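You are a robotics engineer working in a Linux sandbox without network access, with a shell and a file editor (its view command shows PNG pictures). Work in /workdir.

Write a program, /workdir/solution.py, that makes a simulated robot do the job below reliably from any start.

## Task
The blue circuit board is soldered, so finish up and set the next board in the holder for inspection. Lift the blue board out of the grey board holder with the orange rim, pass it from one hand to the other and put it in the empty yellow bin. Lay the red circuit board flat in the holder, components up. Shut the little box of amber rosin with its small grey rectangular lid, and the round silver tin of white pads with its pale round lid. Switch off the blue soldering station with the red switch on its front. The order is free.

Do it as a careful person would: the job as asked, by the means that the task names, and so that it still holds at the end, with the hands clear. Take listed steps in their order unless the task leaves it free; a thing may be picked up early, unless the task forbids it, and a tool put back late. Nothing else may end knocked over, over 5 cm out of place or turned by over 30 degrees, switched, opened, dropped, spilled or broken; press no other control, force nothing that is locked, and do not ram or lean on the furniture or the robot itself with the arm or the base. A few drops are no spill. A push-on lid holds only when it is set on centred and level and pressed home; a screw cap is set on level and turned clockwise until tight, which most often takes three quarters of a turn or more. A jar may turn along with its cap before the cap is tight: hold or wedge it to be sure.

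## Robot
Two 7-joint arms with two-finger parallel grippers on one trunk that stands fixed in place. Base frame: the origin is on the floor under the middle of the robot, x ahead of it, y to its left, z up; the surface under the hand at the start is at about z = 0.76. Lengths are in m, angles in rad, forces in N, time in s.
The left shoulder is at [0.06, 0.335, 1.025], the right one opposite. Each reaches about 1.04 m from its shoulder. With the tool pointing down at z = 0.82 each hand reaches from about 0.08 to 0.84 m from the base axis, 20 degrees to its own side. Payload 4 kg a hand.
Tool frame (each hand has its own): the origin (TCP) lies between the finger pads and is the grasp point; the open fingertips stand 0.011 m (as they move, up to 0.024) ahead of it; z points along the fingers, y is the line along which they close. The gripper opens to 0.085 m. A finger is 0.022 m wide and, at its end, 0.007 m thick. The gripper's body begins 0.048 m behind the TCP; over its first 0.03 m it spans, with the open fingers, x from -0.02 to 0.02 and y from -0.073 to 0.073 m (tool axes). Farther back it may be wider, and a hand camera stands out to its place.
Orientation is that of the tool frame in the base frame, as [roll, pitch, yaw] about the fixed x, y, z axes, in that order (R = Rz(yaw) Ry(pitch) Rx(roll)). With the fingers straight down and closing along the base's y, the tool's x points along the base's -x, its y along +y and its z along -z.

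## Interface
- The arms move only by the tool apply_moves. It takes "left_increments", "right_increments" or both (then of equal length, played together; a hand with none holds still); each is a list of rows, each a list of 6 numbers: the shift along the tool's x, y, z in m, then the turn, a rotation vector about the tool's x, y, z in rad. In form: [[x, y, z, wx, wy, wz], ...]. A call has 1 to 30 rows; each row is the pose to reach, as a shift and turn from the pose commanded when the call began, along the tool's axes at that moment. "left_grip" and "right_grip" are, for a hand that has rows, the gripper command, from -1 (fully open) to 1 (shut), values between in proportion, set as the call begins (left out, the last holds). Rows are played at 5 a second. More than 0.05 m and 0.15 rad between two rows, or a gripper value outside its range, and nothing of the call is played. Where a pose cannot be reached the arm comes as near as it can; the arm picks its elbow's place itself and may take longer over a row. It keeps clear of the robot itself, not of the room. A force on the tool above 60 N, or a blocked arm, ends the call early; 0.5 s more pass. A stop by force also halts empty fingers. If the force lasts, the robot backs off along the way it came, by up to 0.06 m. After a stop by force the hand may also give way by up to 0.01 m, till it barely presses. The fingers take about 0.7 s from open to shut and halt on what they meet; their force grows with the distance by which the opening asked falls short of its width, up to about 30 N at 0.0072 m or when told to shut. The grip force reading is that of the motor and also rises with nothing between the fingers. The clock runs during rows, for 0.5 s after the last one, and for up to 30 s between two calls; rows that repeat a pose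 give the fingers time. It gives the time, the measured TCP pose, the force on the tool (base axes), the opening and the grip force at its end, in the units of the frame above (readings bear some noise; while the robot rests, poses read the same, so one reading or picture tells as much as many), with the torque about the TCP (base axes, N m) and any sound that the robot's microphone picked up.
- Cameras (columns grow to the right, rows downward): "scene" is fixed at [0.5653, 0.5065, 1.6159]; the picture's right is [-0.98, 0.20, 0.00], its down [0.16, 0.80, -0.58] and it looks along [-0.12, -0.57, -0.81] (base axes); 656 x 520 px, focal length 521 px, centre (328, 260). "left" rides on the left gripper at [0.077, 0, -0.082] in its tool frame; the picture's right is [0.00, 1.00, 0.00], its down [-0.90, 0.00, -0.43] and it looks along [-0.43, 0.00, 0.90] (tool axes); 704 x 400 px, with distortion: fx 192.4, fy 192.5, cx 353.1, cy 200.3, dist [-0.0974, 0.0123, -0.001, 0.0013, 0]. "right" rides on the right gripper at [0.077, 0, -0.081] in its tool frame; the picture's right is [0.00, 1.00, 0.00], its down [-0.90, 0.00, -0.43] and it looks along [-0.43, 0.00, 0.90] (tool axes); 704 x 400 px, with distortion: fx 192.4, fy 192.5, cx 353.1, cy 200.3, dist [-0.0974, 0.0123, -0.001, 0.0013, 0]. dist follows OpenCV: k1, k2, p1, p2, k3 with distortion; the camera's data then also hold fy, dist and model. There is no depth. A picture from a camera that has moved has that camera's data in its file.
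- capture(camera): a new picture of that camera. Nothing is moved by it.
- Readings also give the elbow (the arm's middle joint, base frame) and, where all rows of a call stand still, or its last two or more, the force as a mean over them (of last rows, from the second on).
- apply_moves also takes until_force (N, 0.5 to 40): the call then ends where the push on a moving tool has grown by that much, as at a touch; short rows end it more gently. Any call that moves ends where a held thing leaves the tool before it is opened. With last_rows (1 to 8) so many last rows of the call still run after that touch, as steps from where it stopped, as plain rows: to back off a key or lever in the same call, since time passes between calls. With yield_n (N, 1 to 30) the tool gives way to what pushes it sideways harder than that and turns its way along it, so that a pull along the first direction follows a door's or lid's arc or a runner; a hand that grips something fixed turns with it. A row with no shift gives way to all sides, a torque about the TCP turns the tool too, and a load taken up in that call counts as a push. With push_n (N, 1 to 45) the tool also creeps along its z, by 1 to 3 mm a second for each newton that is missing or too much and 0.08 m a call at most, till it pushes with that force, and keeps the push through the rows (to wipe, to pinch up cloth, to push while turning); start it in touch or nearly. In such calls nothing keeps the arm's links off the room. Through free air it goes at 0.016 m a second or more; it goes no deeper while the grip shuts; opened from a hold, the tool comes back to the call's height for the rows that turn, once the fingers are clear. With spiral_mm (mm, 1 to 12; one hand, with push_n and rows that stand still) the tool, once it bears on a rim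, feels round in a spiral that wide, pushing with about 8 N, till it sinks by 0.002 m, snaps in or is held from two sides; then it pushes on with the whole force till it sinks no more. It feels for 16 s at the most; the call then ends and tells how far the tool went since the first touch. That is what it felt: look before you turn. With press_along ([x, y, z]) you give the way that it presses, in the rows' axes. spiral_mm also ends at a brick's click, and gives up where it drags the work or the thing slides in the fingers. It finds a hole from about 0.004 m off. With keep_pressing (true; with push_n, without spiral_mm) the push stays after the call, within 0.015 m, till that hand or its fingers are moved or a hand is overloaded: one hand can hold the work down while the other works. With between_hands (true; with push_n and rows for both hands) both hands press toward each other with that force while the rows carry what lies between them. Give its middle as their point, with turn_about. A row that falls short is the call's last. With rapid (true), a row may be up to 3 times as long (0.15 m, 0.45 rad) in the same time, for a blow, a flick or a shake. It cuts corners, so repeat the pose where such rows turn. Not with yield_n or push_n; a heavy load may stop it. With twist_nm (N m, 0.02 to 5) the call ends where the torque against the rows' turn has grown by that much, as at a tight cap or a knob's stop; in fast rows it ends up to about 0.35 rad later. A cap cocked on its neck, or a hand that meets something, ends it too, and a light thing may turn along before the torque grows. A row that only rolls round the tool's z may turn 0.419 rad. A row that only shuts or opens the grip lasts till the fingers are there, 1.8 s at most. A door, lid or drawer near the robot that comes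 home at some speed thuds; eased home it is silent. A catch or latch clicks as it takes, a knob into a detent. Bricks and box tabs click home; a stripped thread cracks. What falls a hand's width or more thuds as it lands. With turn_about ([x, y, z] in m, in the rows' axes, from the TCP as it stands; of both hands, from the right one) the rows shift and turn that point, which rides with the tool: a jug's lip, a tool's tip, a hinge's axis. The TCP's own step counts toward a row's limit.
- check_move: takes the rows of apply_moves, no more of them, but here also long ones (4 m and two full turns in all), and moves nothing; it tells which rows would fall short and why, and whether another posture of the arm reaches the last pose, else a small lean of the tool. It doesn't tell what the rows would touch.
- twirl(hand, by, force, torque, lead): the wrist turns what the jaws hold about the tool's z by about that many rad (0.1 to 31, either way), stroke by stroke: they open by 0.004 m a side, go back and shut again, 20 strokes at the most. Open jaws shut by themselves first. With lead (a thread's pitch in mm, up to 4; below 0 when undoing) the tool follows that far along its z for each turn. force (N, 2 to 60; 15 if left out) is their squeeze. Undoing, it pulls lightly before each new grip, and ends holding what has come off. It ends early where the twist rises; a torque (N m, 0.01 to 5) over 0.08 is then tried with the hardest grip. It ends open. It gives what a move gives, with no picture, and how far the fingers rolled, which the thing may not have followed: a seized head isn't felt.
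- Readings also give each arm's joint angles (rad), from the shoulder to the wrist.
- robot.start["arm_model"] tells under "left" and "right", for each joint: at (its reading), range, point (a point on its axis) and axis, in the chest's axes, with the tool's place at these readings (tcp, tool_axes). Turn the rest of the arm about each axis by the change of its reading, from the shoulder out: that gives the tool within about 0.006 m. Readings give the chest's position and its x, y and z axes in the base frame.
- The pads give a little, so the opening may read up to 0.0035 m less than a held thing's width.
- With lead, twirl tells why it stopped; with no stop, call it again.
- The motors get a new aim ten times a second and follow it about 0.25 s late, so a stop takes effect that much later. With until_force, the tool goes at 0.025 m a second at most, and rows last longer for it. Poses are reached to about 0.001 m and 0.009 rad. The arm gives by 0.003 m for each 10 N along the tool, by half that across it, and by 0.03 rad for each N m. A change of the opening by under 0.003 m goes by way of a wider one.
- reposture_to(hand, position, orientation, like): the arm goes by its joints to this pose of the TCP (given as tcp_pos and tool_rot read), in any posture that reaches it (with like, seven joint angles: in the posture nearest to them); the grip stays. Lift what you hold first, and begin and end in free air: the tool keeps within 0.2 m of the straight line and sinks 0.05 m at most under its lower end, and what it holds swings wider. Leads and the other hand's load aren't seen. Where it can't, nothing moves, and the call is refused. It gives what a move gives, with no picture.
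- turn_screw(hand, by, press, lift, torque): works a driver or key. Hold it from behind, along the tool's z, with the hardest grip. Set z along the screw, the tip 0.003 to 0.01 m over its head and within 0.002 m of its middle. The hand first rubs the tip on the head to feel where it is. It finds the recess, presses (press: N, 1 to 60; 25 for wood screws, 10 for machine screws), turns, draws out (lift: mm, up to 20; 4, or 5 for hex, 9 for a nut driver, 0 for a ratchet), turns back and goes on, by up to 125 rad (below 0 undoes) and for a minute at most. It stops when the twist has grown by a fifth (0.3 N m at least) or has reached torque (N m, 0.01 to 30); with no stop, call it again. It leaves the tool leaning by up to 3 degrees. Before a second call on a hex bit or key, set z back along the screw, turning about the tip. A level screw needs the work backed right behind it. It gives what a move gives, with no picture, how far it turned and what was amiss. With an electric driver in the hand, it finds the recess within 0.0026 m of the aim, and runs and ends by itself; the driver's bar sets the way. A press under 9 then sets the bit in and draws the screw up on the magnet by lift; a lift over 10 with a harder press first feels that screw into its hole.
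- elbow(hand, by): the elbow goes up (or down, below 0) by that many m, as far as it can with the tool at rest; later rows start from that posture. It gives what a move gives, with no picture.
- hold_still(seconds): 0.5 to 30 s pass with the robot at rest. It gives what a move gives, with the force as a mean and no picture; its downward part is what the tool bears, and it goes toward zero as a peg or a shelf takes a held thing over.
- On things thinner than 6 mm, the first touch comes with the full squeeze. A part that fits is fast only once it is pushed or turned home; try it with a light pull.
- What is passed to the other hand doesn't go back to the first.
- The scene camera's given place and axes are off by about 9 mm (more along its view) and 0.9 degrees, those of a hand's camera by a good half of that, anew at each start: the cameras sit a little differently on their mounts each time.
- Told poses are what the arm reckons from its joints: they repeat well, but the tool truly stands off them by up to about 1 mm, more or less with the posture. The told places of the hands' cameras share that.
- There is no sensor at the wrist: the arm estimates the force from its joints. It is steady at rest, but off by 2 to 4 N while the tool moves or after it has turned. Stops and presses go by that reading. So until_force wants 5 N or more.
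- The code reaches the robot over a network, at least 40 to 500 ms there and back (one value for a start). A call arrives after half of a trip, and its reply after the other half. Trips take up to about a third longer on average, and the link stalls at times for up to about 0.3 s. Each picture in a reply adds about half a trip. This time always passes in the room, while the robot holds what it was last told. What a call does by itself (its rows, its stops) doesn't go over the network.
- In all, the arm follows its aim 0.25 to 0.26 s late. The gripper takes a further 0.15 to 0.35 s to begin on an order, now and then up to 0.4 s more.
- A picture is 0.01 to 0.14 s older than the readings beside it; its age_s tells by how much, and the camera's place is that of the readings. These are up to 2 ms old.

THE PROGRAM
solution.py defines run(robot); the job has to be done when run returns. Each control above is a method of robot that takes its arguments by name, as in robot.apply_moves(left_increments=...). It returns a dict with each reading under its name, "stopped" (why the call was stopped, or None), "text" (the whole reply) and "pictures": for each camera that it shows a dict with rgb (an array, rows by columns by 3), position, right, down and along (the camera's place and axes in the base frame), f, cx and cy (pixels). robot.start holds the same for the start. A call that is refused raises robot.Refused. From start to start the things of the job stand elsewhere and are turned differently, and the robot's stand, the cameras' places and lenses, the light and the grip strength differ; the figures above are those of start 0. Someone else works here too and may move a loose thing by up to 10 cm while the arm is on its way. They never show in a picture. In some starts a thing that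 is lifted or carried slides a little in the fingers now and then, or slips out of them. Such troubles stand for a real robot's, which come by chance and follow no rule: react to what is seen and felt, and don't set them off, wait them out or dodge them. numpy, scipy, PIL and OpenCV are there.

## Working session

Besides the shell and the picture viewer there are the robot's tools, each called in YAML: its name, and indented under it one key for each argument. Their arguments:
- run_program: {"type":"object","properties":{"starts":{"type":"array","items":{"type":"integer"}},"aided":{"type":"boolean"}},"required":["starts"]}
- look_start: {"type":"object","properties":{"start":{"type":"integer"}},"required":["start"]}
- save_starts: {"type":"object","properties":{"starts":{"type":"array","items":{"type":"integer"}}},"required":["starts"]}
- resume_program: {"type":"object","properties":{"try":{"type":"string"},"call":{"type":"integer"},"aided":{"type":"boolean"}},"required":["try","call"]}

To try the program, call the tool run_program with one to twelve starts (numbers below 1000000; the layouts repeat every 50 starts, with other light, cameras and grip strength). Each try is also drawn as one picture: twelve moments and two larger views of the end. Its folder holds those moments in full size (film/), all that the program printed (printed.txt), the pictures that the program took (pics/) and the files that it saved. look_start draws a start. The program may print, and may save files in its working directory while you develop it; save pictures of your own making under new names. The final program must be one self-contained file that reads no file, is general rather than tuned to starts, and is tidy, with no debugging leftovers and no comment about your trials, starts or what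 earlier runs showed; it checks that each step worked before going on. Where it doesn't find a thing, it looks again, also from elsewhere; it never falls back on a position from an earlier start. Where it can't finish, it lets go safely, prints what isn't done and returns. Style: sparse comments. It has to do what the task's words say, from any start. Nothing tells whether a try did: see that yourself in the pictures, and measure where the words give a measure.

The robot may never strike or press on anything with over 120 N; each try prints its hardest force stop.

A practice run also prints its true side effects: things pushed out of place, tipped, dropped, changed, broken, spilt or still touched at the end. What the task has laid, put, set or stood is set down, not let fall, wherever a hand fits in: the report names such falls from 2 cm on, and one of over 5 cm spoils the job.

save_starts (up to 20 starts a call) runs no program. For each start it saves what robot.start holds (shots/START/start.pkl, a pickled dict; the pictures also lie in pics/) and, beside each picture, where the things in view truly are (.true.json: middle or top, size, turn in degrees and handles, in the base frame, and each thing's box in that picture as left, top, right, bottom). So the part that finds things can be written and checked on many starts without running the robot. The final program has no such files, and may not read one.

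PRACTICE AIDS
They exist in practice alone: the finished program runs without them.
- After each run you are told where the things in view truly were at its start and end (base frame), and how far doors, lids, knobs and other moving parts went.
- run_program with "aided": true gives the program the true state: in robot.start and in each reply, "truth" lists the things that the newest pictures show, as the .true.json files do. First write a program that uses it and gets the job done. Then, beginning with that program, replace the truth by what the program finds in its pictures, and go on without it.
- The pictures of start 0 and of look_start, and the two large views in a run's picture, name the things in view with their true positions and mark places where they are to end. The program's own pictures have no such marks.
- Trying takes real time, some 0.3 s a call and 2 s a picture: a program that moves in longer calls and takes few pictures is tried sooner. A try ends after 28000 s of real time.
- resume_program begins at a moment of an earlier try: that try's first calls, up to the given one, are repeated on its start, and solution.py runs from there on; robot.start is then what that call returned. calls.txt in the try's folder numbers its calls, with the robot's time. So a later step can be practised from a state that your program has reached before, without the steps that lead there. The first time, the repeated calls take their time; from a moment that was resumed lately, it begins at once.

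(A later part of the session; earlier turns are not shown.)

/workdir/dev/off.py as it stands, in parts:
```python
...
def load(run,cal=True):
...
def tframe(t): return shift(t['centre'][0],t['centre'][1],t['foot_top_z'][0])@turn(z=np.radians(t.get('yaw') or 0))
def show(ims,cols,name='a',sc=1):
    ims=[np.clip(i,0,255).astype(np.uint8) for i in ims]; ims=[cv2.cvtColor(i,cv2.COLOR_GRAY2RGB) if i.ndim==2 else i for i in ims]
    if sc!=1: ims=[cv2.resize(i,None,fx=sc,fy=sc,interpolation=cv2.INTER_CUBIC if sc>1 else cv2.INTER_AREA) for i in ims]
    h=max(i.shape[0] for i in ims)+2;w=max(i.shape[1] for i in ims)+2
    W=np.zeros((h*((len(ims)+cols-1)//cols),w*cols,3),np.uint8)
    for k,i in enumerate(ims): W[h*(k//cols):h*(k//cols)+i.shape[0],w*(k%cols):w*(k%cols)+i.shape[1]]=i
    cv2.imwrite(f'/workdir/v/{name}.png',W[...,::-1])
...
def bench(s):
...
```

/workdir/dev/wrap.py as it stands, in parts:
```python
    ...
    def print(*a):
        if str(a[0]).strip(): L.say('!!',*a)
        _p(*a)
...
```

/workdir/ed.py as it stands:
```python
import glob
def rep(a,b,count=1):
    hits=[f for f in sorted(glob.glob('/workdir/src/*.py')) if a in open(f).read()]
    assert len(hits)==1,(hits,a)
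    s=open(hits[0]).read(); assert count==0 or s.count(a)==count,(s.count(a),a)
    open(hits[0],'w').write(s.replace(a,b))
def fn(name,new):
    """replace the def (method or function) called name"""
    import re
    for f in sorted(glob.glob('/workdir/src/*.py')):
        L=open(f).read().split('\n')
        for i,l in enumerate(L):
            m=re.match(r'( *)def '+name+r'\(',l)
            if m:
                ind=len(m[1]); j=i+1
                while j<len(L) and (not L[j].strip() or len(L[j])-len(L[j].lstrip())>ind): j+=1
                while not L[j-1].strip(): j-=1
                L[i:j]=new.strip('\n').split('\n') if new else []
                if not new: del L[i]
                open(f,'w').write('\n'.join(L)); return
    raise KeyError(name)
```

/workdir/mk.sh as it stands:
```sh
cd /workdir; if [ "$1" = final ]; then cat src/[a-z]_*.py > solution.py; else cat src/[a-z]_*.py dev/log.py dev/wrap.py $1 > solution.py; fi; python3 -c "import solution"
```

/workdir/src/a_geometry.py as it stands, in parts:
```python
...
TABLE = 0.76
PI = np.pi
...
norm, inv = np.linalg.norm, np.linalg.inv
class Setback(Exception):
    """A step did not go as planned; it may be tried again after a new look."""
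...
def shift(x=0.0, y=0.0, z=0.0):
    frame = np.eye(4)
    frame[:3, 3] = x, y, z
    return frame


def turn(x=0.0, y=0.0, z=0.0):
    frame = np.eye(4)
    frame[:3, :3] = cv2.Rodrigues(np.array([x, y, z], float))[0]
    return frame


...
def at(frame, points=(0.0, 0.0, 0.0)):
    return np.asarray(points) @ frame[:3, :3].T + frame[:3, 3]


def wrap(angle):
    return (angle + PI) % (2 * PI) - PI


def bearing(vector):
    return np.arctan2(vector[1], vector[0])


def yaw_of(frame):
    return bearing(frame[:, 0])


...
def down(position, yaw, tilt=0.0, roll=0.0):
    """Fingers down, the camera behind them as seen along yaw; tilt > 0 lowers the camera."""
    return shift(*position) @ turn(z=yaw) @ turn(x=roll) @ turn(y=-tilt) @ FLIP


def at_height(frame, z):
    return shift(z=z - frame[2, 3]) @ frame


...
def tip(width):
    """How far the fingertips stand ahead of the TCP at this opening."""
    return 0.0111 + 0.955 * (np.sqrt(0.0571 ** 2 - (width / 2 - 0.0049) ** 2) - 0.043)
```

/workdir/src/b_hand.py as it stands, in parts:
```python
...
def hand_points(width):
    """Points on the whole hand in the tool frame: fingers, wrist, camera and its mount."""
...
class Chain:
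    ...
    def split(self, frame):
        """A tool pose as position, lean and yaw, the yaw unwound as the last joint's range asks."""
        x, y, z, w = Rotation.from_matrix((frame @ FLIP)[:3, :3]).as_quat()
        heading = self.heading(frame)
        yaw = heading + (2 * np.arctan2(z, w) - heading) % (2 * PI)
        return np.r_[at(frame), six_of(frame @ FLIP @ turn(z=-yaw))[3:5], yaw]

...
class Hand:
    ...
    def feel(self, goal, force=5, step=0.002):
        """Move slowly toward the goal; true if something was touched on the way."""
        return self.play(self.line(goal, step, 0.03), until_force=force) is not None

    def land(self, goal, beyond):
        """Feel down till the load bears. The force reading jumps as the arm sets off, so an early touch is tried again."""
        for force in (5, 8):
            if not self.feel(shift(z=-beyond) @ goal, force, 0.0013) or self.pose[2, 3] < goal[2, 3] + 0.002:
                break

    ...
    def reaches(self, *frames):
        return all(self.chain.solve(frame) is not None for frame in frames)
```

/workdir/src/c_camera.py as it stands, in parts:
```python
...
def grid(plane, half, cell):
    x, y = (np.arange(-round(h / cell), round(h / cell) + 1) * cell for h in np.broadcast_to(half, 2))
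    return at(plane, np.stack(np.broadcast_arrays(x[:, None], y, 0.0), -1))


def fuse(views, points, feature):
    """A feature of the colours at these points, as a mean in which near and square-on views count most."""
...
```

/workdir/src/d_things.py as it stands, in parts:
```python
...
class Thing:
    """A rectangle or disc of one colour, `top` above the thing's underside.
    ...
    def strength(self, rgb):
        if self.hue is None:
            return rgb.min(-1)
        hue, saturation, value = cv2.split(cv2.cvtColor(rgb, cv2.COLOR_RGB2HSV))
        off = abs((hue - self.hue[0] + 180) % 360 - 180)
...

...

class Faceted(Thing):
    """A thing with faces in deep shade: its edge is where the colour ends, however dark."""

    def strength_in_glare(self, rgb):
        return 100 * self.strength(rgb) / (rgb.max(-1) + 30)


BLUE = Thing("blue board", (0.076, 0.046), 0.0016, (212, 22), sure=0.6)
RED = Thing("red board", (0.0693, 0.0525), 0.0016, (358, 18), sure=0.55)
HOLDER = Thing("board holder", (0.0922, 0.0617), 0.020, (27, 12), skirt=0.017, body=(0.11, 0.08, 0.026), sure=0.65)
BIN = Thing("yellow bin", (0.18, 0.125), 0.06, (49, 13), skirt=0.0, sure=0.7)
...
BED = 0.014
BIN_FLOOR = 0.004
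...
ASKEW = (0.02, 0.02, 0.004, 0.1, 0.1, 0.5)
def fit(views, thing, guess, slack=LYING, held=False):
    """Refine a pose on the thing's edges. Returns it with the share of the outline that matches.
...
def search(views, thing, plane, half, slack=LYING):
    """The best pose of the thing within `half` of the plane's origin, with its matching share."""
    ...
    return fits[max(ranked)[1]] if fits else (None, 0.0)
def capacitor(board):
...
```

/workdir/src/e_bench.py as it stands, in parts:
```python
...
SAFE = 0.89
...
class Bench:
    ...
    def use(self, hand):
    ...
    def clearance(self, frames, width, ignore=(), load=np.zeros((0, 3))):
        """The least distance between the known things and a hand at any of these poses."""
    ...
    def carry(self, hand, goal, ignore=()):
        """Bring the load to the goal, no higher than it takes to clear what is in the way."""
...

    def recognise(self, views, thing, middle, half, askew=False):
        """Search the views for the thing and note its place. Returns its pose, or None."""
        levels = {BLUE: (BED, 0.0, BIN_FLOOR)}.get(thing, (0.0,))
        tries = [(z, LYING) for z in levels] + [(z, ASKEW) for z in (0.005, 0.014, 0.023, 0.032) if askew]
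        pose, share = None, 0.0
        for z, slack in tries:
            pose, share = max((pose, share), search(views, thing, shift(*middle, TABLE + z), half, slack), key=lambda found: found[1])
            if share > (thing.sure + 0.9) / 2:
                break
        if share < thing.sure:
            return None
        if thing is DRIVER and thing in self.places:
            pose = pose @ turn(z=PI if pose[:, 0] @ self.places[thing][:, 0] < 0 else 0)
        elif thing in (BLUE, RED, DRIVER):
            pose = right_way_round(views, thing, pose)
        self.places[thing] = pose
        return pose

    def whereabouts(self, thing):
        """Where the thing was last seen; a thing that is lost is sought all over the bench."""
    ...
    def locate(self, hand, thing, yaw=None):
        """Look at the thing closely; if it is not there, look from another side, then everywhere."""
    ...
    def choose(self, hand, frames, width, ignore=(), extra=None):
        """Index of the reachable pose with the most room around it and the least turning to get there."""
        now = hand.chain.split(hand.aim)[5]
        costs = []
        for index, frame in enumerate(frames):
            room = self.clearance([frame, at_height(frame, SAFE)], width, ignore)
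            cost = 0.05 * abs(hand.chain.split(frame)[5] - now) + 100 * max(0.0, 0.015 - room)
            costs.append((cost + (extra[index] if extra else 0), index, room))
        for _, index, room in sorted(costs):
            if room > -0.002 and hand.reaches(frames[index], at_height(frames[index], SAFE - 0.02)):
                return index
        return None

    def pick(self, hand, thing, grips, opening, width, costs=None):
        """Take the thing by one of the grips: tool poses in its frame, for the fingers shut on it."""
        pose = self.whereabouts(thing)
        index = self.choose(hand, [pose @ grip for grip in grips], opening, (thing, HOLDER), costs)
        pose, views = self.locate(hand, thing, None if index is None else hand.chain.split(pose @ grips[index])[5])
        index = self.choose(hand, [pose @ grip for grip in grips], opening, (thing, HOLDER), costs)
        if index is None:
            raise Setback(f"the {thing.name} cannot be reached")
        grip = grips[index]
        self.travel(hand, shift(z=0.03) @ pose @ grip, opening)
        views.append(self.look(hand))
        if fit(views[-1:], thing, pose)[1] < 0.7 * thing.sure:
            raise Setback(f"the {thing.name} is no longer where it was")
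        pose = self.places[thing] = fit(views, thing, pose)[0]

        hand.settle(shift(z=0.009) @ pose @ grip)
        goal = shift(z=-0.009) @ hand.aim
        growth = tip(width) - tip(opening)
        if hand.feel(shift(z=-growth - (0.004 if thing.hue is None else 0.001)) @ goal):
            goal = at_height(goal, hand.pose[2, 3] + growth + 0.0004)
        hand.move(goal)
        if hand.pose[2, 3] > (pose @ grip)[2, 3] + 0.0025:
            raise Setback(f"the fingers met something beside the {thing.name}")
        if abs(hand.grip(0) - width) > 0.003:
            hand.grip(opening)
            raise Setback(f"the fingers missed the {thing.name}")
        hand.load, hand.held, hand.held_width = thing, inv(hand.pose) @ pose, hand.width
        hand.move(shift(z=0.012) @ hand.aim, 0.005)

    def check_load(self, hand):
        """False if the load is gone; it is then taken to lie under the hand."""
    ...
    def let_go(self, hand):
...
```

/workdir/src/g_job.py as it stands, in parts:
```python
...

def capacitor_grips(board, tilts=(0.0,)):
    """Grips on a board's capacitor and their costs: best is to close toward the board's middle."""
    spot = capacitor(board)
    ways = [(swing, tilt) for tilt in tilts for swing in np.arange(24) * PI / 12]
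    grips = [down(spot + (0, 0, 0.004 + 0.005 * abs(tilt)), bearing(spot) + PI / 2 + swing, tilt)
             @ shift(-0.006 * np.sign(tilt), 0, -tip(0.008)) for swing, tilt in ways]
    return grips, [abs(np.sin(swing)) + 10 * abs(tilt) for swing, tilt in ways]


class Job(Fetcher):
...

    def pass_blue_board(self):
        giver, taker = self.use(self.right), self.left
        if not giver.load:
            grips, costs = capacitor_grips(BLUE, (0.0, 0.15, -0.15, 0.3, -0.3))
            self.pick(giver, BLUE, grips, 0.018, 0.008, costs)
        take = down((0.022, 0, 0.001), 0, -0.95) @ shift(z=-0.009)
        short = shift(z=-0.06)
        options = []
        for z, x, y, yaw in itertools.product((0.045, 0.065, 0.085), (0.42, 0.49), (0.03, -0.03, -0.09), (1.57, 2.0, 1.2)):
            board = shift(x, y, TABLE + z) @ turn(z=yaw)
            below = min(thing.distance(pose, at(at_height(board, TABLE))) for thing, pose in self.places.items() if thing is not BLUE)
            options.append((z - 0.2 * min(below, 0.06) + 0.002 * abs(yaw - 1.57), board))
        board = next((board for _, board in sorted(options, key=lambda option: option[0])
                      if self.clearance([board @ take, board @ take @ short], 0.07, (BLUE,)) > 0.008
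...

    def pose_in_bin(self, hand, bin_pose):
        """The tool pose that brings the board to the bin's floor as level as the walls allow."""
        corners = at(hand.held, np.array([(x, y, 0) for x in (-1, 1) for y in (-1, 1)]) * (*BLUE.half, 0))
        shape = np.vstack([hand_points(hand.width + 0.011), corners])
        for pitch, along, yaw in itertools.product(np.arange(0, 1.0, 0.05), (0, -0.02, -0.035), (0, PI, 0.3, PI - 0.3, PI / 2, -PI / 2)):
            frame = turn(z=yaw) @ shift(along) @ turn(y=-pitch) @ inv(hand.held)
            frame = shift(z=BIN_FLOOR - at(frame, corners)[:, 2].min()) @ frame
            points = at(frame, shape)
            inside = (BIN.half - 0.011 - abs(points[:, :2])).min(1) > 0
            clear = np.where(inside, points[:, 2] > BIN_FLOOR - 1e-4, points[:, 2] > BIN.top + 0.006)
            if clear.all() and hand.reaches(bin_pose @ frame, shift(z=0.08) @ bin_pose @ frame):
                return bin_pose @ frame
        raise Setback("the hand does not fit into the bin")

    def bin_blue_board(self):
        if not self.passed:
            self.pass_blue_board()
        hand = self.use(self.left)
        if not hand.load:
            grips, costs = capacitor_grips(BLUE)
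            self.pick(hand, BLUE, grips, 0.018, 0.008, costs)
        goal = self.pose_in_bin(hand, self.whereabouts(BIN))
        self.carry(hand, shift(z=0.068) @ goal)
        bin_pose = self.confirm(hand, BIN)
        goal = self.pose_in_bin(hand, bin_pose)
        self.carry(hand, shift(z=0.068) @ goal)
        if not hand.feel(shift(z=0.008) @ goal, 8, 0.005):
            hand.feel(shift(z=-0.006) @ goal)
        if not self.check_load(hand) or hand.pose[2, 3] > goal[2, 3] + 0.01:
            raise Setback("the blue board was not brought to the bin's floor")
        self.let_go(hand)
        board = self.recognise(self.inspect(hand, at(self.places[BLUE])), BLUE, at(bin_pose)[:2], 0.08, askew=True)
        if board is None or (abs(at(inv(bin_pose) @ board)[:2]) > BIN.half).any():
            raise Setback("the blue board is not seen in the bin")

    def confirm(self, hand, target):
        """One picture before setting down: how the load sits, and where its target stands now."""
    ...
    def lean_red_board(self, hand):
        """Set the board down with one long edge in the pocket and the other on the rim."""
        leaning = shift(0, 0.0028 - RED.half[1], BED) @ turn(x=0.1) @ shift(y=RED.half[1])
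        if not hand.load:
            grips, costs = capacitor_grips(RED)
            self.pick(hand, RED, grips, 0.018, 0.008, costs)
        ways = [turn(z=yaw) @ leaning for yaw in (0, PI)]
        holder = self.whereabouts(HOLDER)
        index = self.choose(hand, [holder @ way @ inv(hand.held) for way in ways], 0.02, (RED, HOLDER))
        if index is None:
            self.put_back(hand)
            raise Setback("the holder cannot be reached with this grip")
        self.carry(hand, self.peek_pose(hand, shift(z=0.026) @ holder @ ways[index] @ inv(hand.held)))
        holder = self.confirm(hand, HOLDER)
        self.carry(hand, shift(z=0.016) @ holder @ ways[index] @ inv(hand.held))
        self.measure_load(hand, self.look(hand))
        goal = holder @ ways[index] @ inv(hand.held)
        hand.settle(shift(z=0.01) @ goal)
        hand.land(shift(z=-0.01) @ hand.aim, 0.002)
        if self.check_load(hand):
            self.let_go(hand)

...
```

View /workdir/v/a.png

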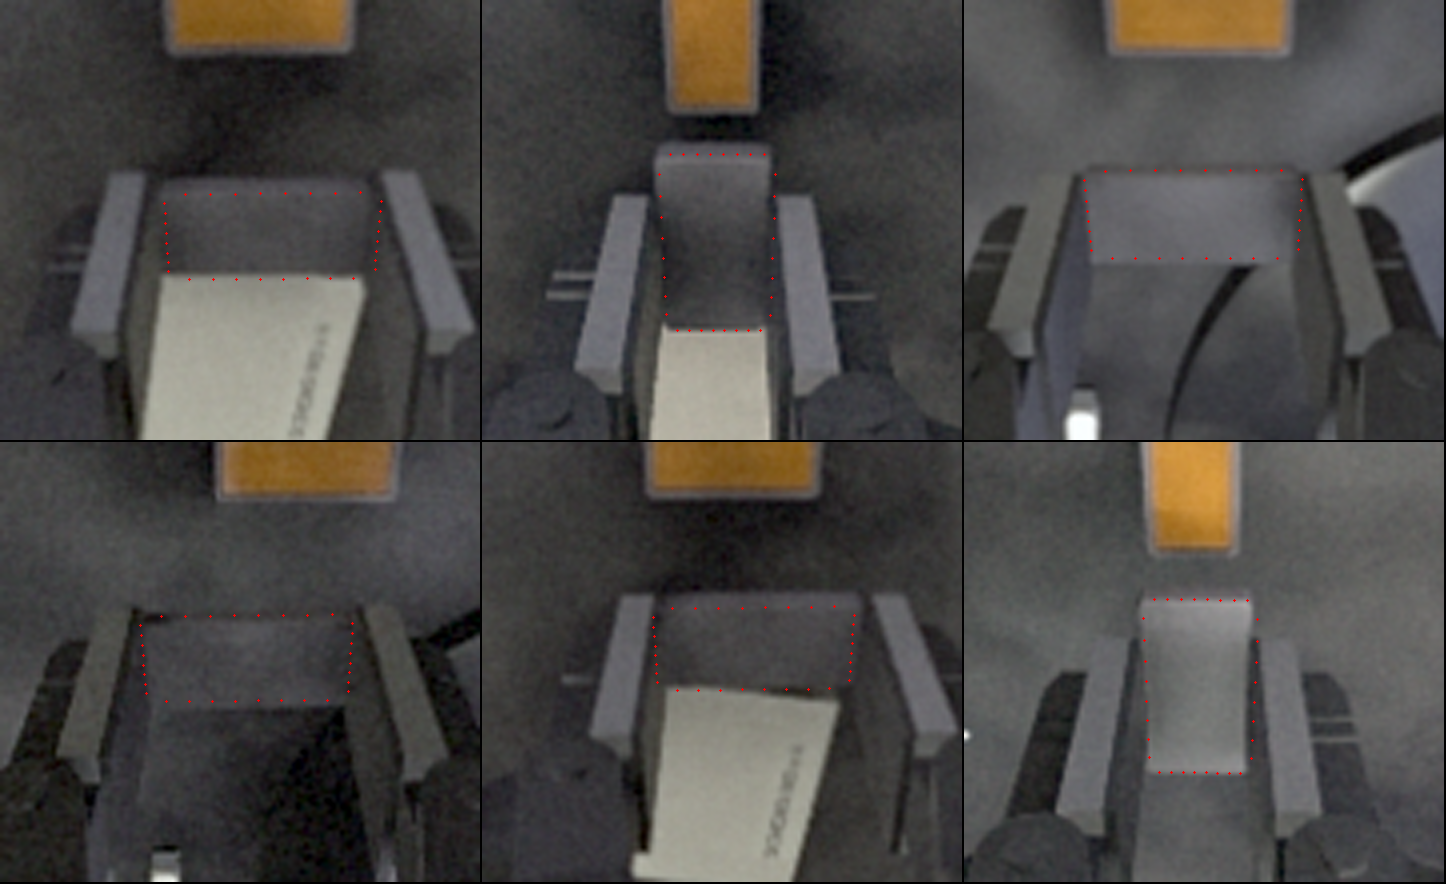

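```bash
cd /workdir && cat > dev/t14.py <<'E'
exec(open('/workdir/dev/off.py').read())
g=lambda im:255*(np.clip(im,0,255)/255)**.65
ims=[]
for run in sorted(glob.glob('runs/027*')):
    V=[v for v in load(run) if 'inspect<bin_blue' in v.who][:2]
    v=V[0]; B=at_height(tframe(v.s['truth']['yellow parts bin']),TABLE)@turn(z=PI/2)
    m=fuse(V,grid(B@shift(z=0.006),BIN.half-0.005,0.002),BLUE.likeness)
    print(run,round(np.nansum(m)*4e-6/(4*BLUE.half.prod()),2))
    ims.append(g(v.rgb[30:290,203:503]))
show(ims[:4],4)
E
python3 dev/t14.py; grep -h -A1 "PIC.*inspect<bin_blue" runs/027*/log.txt | grep "##" | sed -E 's/.*(ERR|NONE)/\1/' | cut -c1-110
```

```text
runs/027_start10 0.78
runs/027_start11 0.41
runs/027_start14 0.46
runs/027_start15 0.74
runs/027_start16 0.28
runs/027_start17 0.76
runs/027_start20 0.75
runs/027_start3 0.74
runs/027_start6 0.77
runs/027_start7 0.78
ERR 1.6 2.7 -6.4 yaw -0.1 truetilt 0 shares [0.36, 0.26, 0.48, 0.3, 0.48, 0.42, 0.3, 0.5]
NONE [0.45, 0.34, 0.45]
ERR -2.5 0.8 -6.0 yaw 0.9 truetilt 0 shares [0.37, 0.31, 0.5, 0.45, 0.48, 0.49, 0.45, 0.48]
ERR -1.1 1.8 -5.2 yaw -1.6 truetilt 0 shares [0.37, 0.26, 0.25, 0.48, 0.29, 0.41, 0.46, 0.34]
ERR 1.0 -1.2 -3.5 yaw -2.3 truetilt 0 shares [0.7, 0.56, 0.79]
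ERR 2.0 0.1 -5.6 yaw 0.5 truetilt 0 shares [0.32, 0.3, 0.51, 0.48, 0.48, 0.36, 0.3, 0.5]
ERR 1.7 2.7 -6.4 yaw 0.3 truetilt 0 shares [0.36, 0.27, 0.22, 0.28, 0.5, 0.41, 0.36, 0.47]
ERR 1.1 1.6 -5.4 yaw 1.6 truetilt 0 shares [0.3, 0.24, 0.25, 0.52, 0.37, 0.47, 0.52, 0.35]
ERR -0.3 2.2 -5.6 yaw 0.7 truetilt 0 shares [0.35, 0.28, 0.28, 0.5, 0.36, 0.45, 0.35, 0.47]
ERR 1.6 1.0 -5.2 yaw 0.1 truetilt 0 shares [0.37, 0.29, 0.27, 0.25, 0.47, 0.37, 0.47, 0.35]
```

View /workdir/v/a.png

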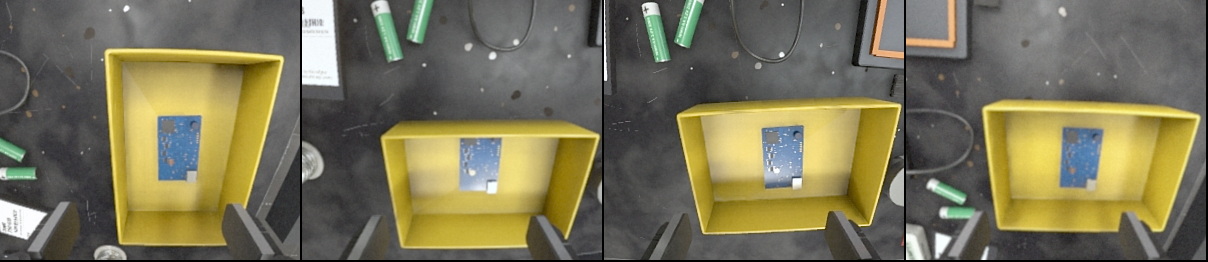

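```bash
cd /workdir && python3 - <<'E'
from ed import *
rep('''class Faceted(Thing):''','''class Binned(Thing):
    """A thing that may lie on the bin's yellow, which would eat into its own colour at the edge."""

    def strength_in_glare(self, rgb):
        return super().strength_in_glare(rgb) - BIN.strength(rgb)


class Faceted(Thing):''')
rep('BLUE = Thing("blue board"','BLUE = Binned("blue board"')
E
cat > dev/t14.py <<'E'
exec(open('/workdir/dev/off.py').read())
J=bench(0)
for run in sorted(glob.glob('runs/027*')):
    A=load(run); o=[]
    for key in('inspect<bin_blue','inspect<locate<pick<pass'):
        V=[v for v in A if key in v.who][:2]
        v=V[0]; T=tframe(v.s['truth']['blue power board'])
        p=J.recognise(V,BLUE,at(T)[:2],0.08,askew=True)
        o.append('%s %.1f %.2f'%((at(p-T)*1000).round(1),np.degrees(wrap(yaw_of(p)-yaw_of(T))),fit(V,BLUE,p)[1]) if p is not None else 'none')
    print(run,*o)
E
python3 dev/t14.py
```

```text
Traceback (most recent call last):
  File "/workdir/dev/t14.py", line 7, in <module>
    v=V[0]; T=tframe(v.s['truth']['blue power board'])
      ~^^^
IndexError: list index out of range
```

```bash
cd /workdir && sed -i "s/'inspect<locate<pick<pass'/'PASS'/; s/V=\[v for v in A if key in v.who\]\[:2\]/V=[v for v in A if key in v.who][:2] or A[[('pick<pass' in v.who) for v in A].index(True)-2:][:2]/" dev/t14.py && python3 dev/t14.py
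```

```text
runs/027_start10 [ 0.5  1.  -3.7] -0.4 0.94 [ 1.7 -1.  -0.1] -0.0 0.98
runs/027_start11 [-6.1 -0.2 -0.2] -0.2 0.67 [-1.  -0.3  0.2] 0.1 0.97
runs/027_start14 [-1.  -0.3 -3.7] 0.3 0.88 [-0.8 -0.1  0.1] -0.0 0.98
runs/027_start15 [ 0.4 -0.5  0.1] -0.3 0.94 [ 0.8 -0.3  0.3] 0.2 0.94
runs/027_start16 [-0.2  0.4  0.1] -0.6 0.93 [ 0.6 -1.7  0.2] -0.1 0.95
runs/027_start17 [ 0.2  0.3 -3.7] -0.7 0.83 [2.  0.1 0.1] -0.0 0.98
runs/027_start20 [ 0.3  1.  -3.6] -0.2 0.92 [ 1.5 -0.9  0.2] -0.1 0.97
runs/027_start3 [-0.1 -0.  -3.6] 0.3 0.91 [-0.7  0.5  0.2] 0.0 0.98
runs/027_start6 [-1.  -0.2  0.1] -0.2 0.93 [-0.6  1.3  0.1] -0.2 0.98
runs/027_start7 [-0.3 -0.5  0.1] -0.8 0.94 [0.6 1.  0.2] -0.0 0.97
```

```bash
cd /workdir && python3 - <<'E'
from ed import *
rep('''        levels = {BLUE: (BED, 0.0, BIN_FLOOR)}.get(thing, (0.0,))
''','''        levels = (BED, BIN_FLOOR * self.in_bin(shift(*middle))) if thing is BLUE else (0.0,)
''')
rep('''    def recognise(self, views''','''    def in_bin(self, pose):
        return BIN in self.places and (abs(at(inv(self.places[BIN]) @ pose)[:2]) < BIN.half).all()

    def fits_in_bin(self, points):
        local = at(inv(self.places[BIN]), points)
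        inside = (abs(local[:, :2]) < BIN.half - 0.011).all(1)
        return (local[:, 2] > np.where(inside, BIN_FLOOR - 1e-4, BIN.top + 0.006)).all()

    def recognise(self, views''')
rep('''        pose = self.whereabouts(thing)
        index = self.choose(hand, [pose @ grip for grip in grips], opening, (thing, HOLDER), costs)
        pose, views = self.locate(hand, thing, None if index is None else hand.chain.split(pose @ grips[index])[5])
        index = self.choose(hand, [pose @ grip for grip in grips], opening, (thing, HOLDER), costs)
        if index is None:
            raise Setback(f"the {thing.name} cannot be reached")
        grip = grips[index]
''','''        def best_grip(pose):
            index = self.choose(hand, [pose @ grip for grip in grips], opening, (thing, HOLDER), costs)
            return None if index is None else grips[index]

        grip = best_grip(self.whereabouts(thing))
        pose, views = self.locate(hand, thing, None if grip is None else hand.chain.split(self.places[thing] @ grip)[5])
        grip = best_grip(pose)
        if grip is None:
            raise Setback(f"the {thing.name} cannot be reached")
''')
rep('''            room = self.clearance([frame, at_height(frame, SAFE)], width, ignore)
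''','''            inside = self.in_bin(frame) and self.fits_in_bin(at(frame, hand_points(width)))
            room = self.clearance([frame, at_height(frame, SAFE)], width, (*ignore, BIN) if inside else ignore)
''')
fn('pose_in_bin','''
    def pose_in_bin(self, hand):
        """The tool pose that brings the board to the bin's floor as level as the walls allow."""
        floor = self.whereabouts(BIN) @ shift(z=BIN_FLOOR)
        corners = at(hand.held, np.array([(x, y, 0) for x in (-1, 1) for y in (-1, 1)]) * (*BLUE.half, 0))
        shape = np.vstack([hand_points(hand.width + 0.011), corners])
        yaws = (0, PI, 0.3, PI - 0.3, PI / 2, -PI / 2)
        for pitch, along, yaw in itertools.product(np.arange(0, 1.0, 0.05), (0, -0.02, -0.035), yaws):
            frame = turn(z=yaw) @ shift(along) @ turn(y=-pitch) @ inv(hand.held)
            frame = floor @ shift(z=-at(frame, corners)[:, 2].min()) @ frame
            if self.fits_in_bin(at(frame, shape)) and hand.reaches(frame, shift(z=0.08) @ frame):
                return frame
        raise Setback("the hand does not fit into the bin")
''')
fn('bin_blue_board','''
    def bin_blue_board(self):
        if not self.passed:
            self.pass_blue_board()
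        hand = self.use(self.left)
        if not hand.load:
            self.pick_board(hand, BLUE)
        self.carry(hand, shift(z=0.068) @ self.pose_in_bin(hand))
        self.confirm(hand, BIN)
        goal = self.pose_in_bin(hand)
        self.carry(hand, shift(z=0.068) @ goal)
        if not hand.feel(shift(z=0.008) @ goal, 9, 0.005):
            hand.land(goal, 0.006)
        if not self.check_load(hand) or hand.pose[2, 3] > goal[2, 3] + 0.01:
            raise Setback("the blue board was not brought to the bin's floor")
        self.let_go(hand)
        if not self.in_bin(self.locate(hand, BLUE)[0]):
            raise Setback("the blue board is not in the bin")
''')
fn('capacitor_grips','')
rep('''    def pass_blue_board(self):''','''    def pick_board(self, hand, board, tilts=(0.0,)):
        """Take a board by its capacitor, best with the fingers closing toward the board's middle."""
        spot = capacitor(board)
        ways = [(swing, tilt) for tilt in tilts for swing in np.arange(24) * PI / 12]
        grips = [down(spot + (0, 0, 0.004 + 0.005 * abs(tilt)), bearing(spot) + PI / 2 + swing, tilt)
                 @ shift(-0.006 * np.sign(tilt), 0, -tip(0.008)) for swing, tilt in ways]
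        self.pick(hand, board, grips, 0.018, 0.008, [abs(np.sin(swing)) + 10 * abs(tilt) for swing, tilt in ways])

    def pass_blue_board(self):''')
rep('''            grips, costs = capacitor_grips(BLUE, (0.0, 0.15, -0.15, 0.3, -0.3))
            self.pick(giver, BLUE, grips, 0.018, 0.008, costs)
''','''            self.pick_board(giver, BLUE, (0.0, 0.15, -0.15, 0.3, -0.3))
''')
rep('''            grips, costs = capacitor_grips(RED)
            self.pick(hand, RED, grips, 0.018, 0.008, costs)
''','''            self.pick_board(hand, RED)
''')
E
head -12 src/g_job.py; sh mk.sh; for s in 16 17 7; do echo == $s; awk '/left the tool/{c=3} c&&/##/{print; c--}' runs/027_start$s/log.txt | cut -c1-150; done
```

```text
# ---------------------------------------------------------------- the job

LID_OFFSETS = np.array([(0, 0), (0, 0), (1, 0), (-1, 0), (0, 1), (0, -1)]) * 0.0015



class Job(Fetcher):
    def __init__(self, robot):
        super().__init__(robot)
        self.passed = False
        self.tries = self.misses = 0

== 16
  ## rec tin lid 257.4 116.8 759.9 yaw 0.0 tilt 0.0 ERR 0.4 -1.2 0.4 yaw 0.0 truetilt 0 shares [1.0, 0.53, 0.42, 0.23, 0.24]
  ## fit:pick tin lid 257.6 116.6 759.9 yaw -3.5 tilt 0.0 ERR 0.6 -1.4 0.4 yaw 0.0 truetilt 0 shares [1.0]
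  ## fit:pick tin lid 257.5 116.7 760.0 yaw 2.2 tilt 0.0 ERR 0.5 -1.3 0.5 yaw 0.0 truetilt 0 shares [1.0]
== 17
  ## rec blue board 578.7 118.3 777.0 yaw -95.7 tilt 4.1 ERR 3.1 0.5 -1.6 yaw 0.3 truetilt 6 shares [0.7, 0.41, 0.55, 0.36, 0.42, 0.38, 0.38, 0.93]
  ## rec blue board 580.0 118.8 774.0 yaw -95.0 tilt 0.0 ERR 4.0 0.8 -4.5 yaw 1.0 truetilt 6 shares [0.8, 0.45, 0.45, 0.36, 0.41]
  ## fit:pick blue board 579.7 117.8 774.0 yaw -94.6 tilt 0.0 ERR 3.7 -0.2 -4.5 yaw 1.4 truetilt 6 shares [0.74]
  ## rec red board 302.2 12.6 760.0 yaw -37.1 tilt 0.0 ERR -0.8 0.6 0.5 yaw -1.1 truetilt 0 shares [0.94]
  ## fit:pick red board 301.9 12.8 759.9 yaw -36.6 tilt 0.0 ERR -1.1 0.8 0.4 yaw -0.6 truetilt 0 shares [0.92]
  ## fit:pick red board 302.1 12.7 759.8 yaw -36.8 tilt 0.0 ERR -0.9 0.7 0.3 yaw -0.8 truetilt 0 shares [0.92]
== 7
  ## rec red board 318.1 62.9 760.0 yaw -109.7 tilt 0.0 ERR 0.1 -0.1 0.5 yaw 0.3 truetilt 0 shares [0.91]
  ## rec red board 318.1 62.9 760.0 yaw -109.6 tilt 0.0 ERR 0.1 -0.1 0.5 yaw 0.4 truetilt 0 shares [0.88]
  ## fit:pick red board 317.8 62.9 759.8 yaw -110.4 tilt 0.0 ERR -0.2 -0.1 0.3 yaw -0.4 truetilt 0 shares [0.91]
```

```bash
cd /workdir && cat > st.py <<'E'
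import glob,re,sys,collections,numpy as np,ast
D=collections.defaultdict(list)
for n in sys.argv[1:]:
  for f in glob.glob(f'runs/{int(n):03d}_*/log.txt'):
    seen=set()
    for l in open(f):
        m=re.match(r'  ## (\S+) ([a-z ]+) [-\d].*? tilt (\S+) (?:ERR (\S+) (\S+) (\S+) yaw (\S+) truetilt (\S+))? shares (.*)',l)
        if m:
            k=m[1]
            if k=='rec' and m[2] not in seen: k='survey'; seen.add(m[2])
            s=ast.literal_eval(m[9]) or [1]
            D[m[2],k].append((max(s),np.hypot(float(m[4] or 0),float(m[5] or 0)),abs(float(m[7] or 0)),float(m[3])))
        elif 'NONE' in l: print(f[5:16],l.strip()[:70])
for k in sorted(D):
    a=np.array(D[k]); print(k,len(a),'share min %.2f med %.2f'%(a[:,0].min(),np.median(a[:,0])),'err max %.1f yaw %.1f tilt %.1f'%tuple(a[:,1:].max(0)))
E
python3 st.py 27
```

```text
027_start11 ## rec blue board NONE [0.45, 0.34, 0.45]
027_start11 ## rec blue board NONE [0.44, 0.34, 0.48]
('ashtray', 'survey') 10 share min 0.81 med 0.93 err max 0.0 yaw 0.0 tilt 0.0
('blue board', 'fit:pass_blue_board') 10 share min 0.70 med 0.81 err max 1.7 yaw 1.6 tilt 3.3
('blue board', 'fit:pick') 22 share min 0.69 med 0.94 err max 3.8 yaw 1.4 tilt 0.0
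('blue board', 'held') 30 share min 0.41 med 0.93 err max 2.4 yaw 2.7 tilt 37.2
('blue board', 'rec') 32 share min 0.47 med 0.78 err max 4.1 yaw 2.3 tilt 7.2
('blue board', 'survey') 10 share min 0.92 med 0.97 err max 1.4 yaw 0.3 tilt 0.0
('board holder', 'fit:confirm') 10 share min 1.00 med 1.00 err max 1.8 yaw 0.2 tilt 0.0
('board holder', 'rec') 20 share min 0.90 med 1.00 err max 1.7 yaw 0.2 tilt 0.0
('board holder', 'survey') 10 share min 1.00 med 1.00 err max 1.6 yaw 0.2 tilt 0.0
('carton', 'survey') 10 share min 0.98 med 1.00 err max 0.0 yaw 0.0 tilt 0.0
('red board', 'fit:pick') 26 share min 0.02 med 0.91 err max 73.9 yaw 4.4 tilt 0.0
('red board', 'fit:seat_red_board') 10 share min 0.73 med 0.89 err max 2.0 yaw 0.3 tilt 0.0
('red board', 'held') 20 share min 0.75 med 0.96 err max 2.2 yaw 1.1 tilt 7.5
('red board', 'rec') 18 share min 0.79 med 0.92 err max 1.9 yaw 1.1 tilt 0.0
('red board', 'survey') 10 share min 0.62 med 0.75 err max 1.3 yaw 0.5 tilt 0.0
('rosin box', 'fit:confirm') 10 share min 1.00 med 1.00 err max 1.9 yaw 0.6 tilt 0.0
('rosin box', 'rec') 3 share min 0.95 med 0.99 err max 1.4 yaw 0.5 tilt 0.0
('rosin box', 'survey') 10 share min 0.90 med 1.00 err max 1.9 yaw 0.6 tilt 0.0
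('rosin lid', 'fit:pick') 20 share min 1.00 med 1.00 err max 1.9 yaw 0.3 tilt 0.0
('rosin lid', 'fit:shut') 10 share min 0.98 med 1.00 err max 1.7 yaw 0.8 tilt 0.0
('rosin lid', 'held') 10 share min 1.00 med 1.00 err max 2.6 yaw 1.3 tilt 0.3
('rosin lid', 'rec') 10 share min 1.00 med 1.00 err max 2.0 yaw 0.4 tilt 0.0
('rosin lid', 'survey') 10 share min 1.00 med 1.00 err max 1.7 yaw 0.3 tilt 0.0
('screwdriver', 'survey') 10 share min 0.80 med 0.91 err max 32.3 yaw 0.9 tilt 0.0
('soldering station', 'survey') 10 share min 0.70 med 0.87 err max 0.0 yaw 0.0 tilt 0.0
('tin', 'fit:confirm') 10 share min 0.98 med 1.00 err max 2.0 yaw 0.0 tilt 0.0
('tin', 'survey') 10 share min 0.70 med 0.80 err max 1.4 yaw 0.0 tilt 0.0
('tin lid', 'fit:pick') 22 share min 0.98 med 1.00 err max 1.9 yaw 0.0 tilt 0.0
('tin lid', 'fit:shut') 10 share min 0.96 med 1.00 err max 1.9 yaw 0.0 tilt 0.0
('tin lid', 'held') 10 share min 1.00 med 1.00 err max 1.9 yaw 0.0 tilt 0.1
('tin lid', 'rec') 11 share min 0.98 med 1.00 err max 1.9 yaw 0.0 tilt 0.0
('tin lid', 'survey') 10 share min 0.72 med 0.88 err max 1.1 yaw 0.0 tilt 0.0
('yellow bin', 'fit:confirm') 10 share min 0.94 med 1.00 err max 0.9 yaw 0.4 tilt 0.0
('yellow bin', 'survey') 10 share min 1.00 med 1.00 err max 1.3 yaw 0.5 tilt 0.0
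```

```bash
cd /workdir && python3 - <<'E'
from ed import *
rep('''* 0.0015



class''','''* 0.0015


class''')
rep('''            pose, share = max((pose, share), search(views, thing, shift(*middle, TABLE + z), half, slack), key=lambda found: found[1])
            if share > (thing.sure + 0.9) / 2:
                break
''','''            found, matching = search(views, thing, shift(*middle, TABLE + z), half, slack)
            matching -= 0.07 * (slack is ASKEW)
            if matching > share:
                pose, share = found, matching
            if share > 0.86:
                break
''')
rep('''        if not self.in_bin(self.locate(hand, BLUE)[0]):
''','''        board, views = self.locate(hand, BLUE)
        self.recognise(views, BIN, at(board)[:2], 0.13)
        if not self.in_bin(board):
''')
E
sh mk.sh
```

```text
(no output)
```

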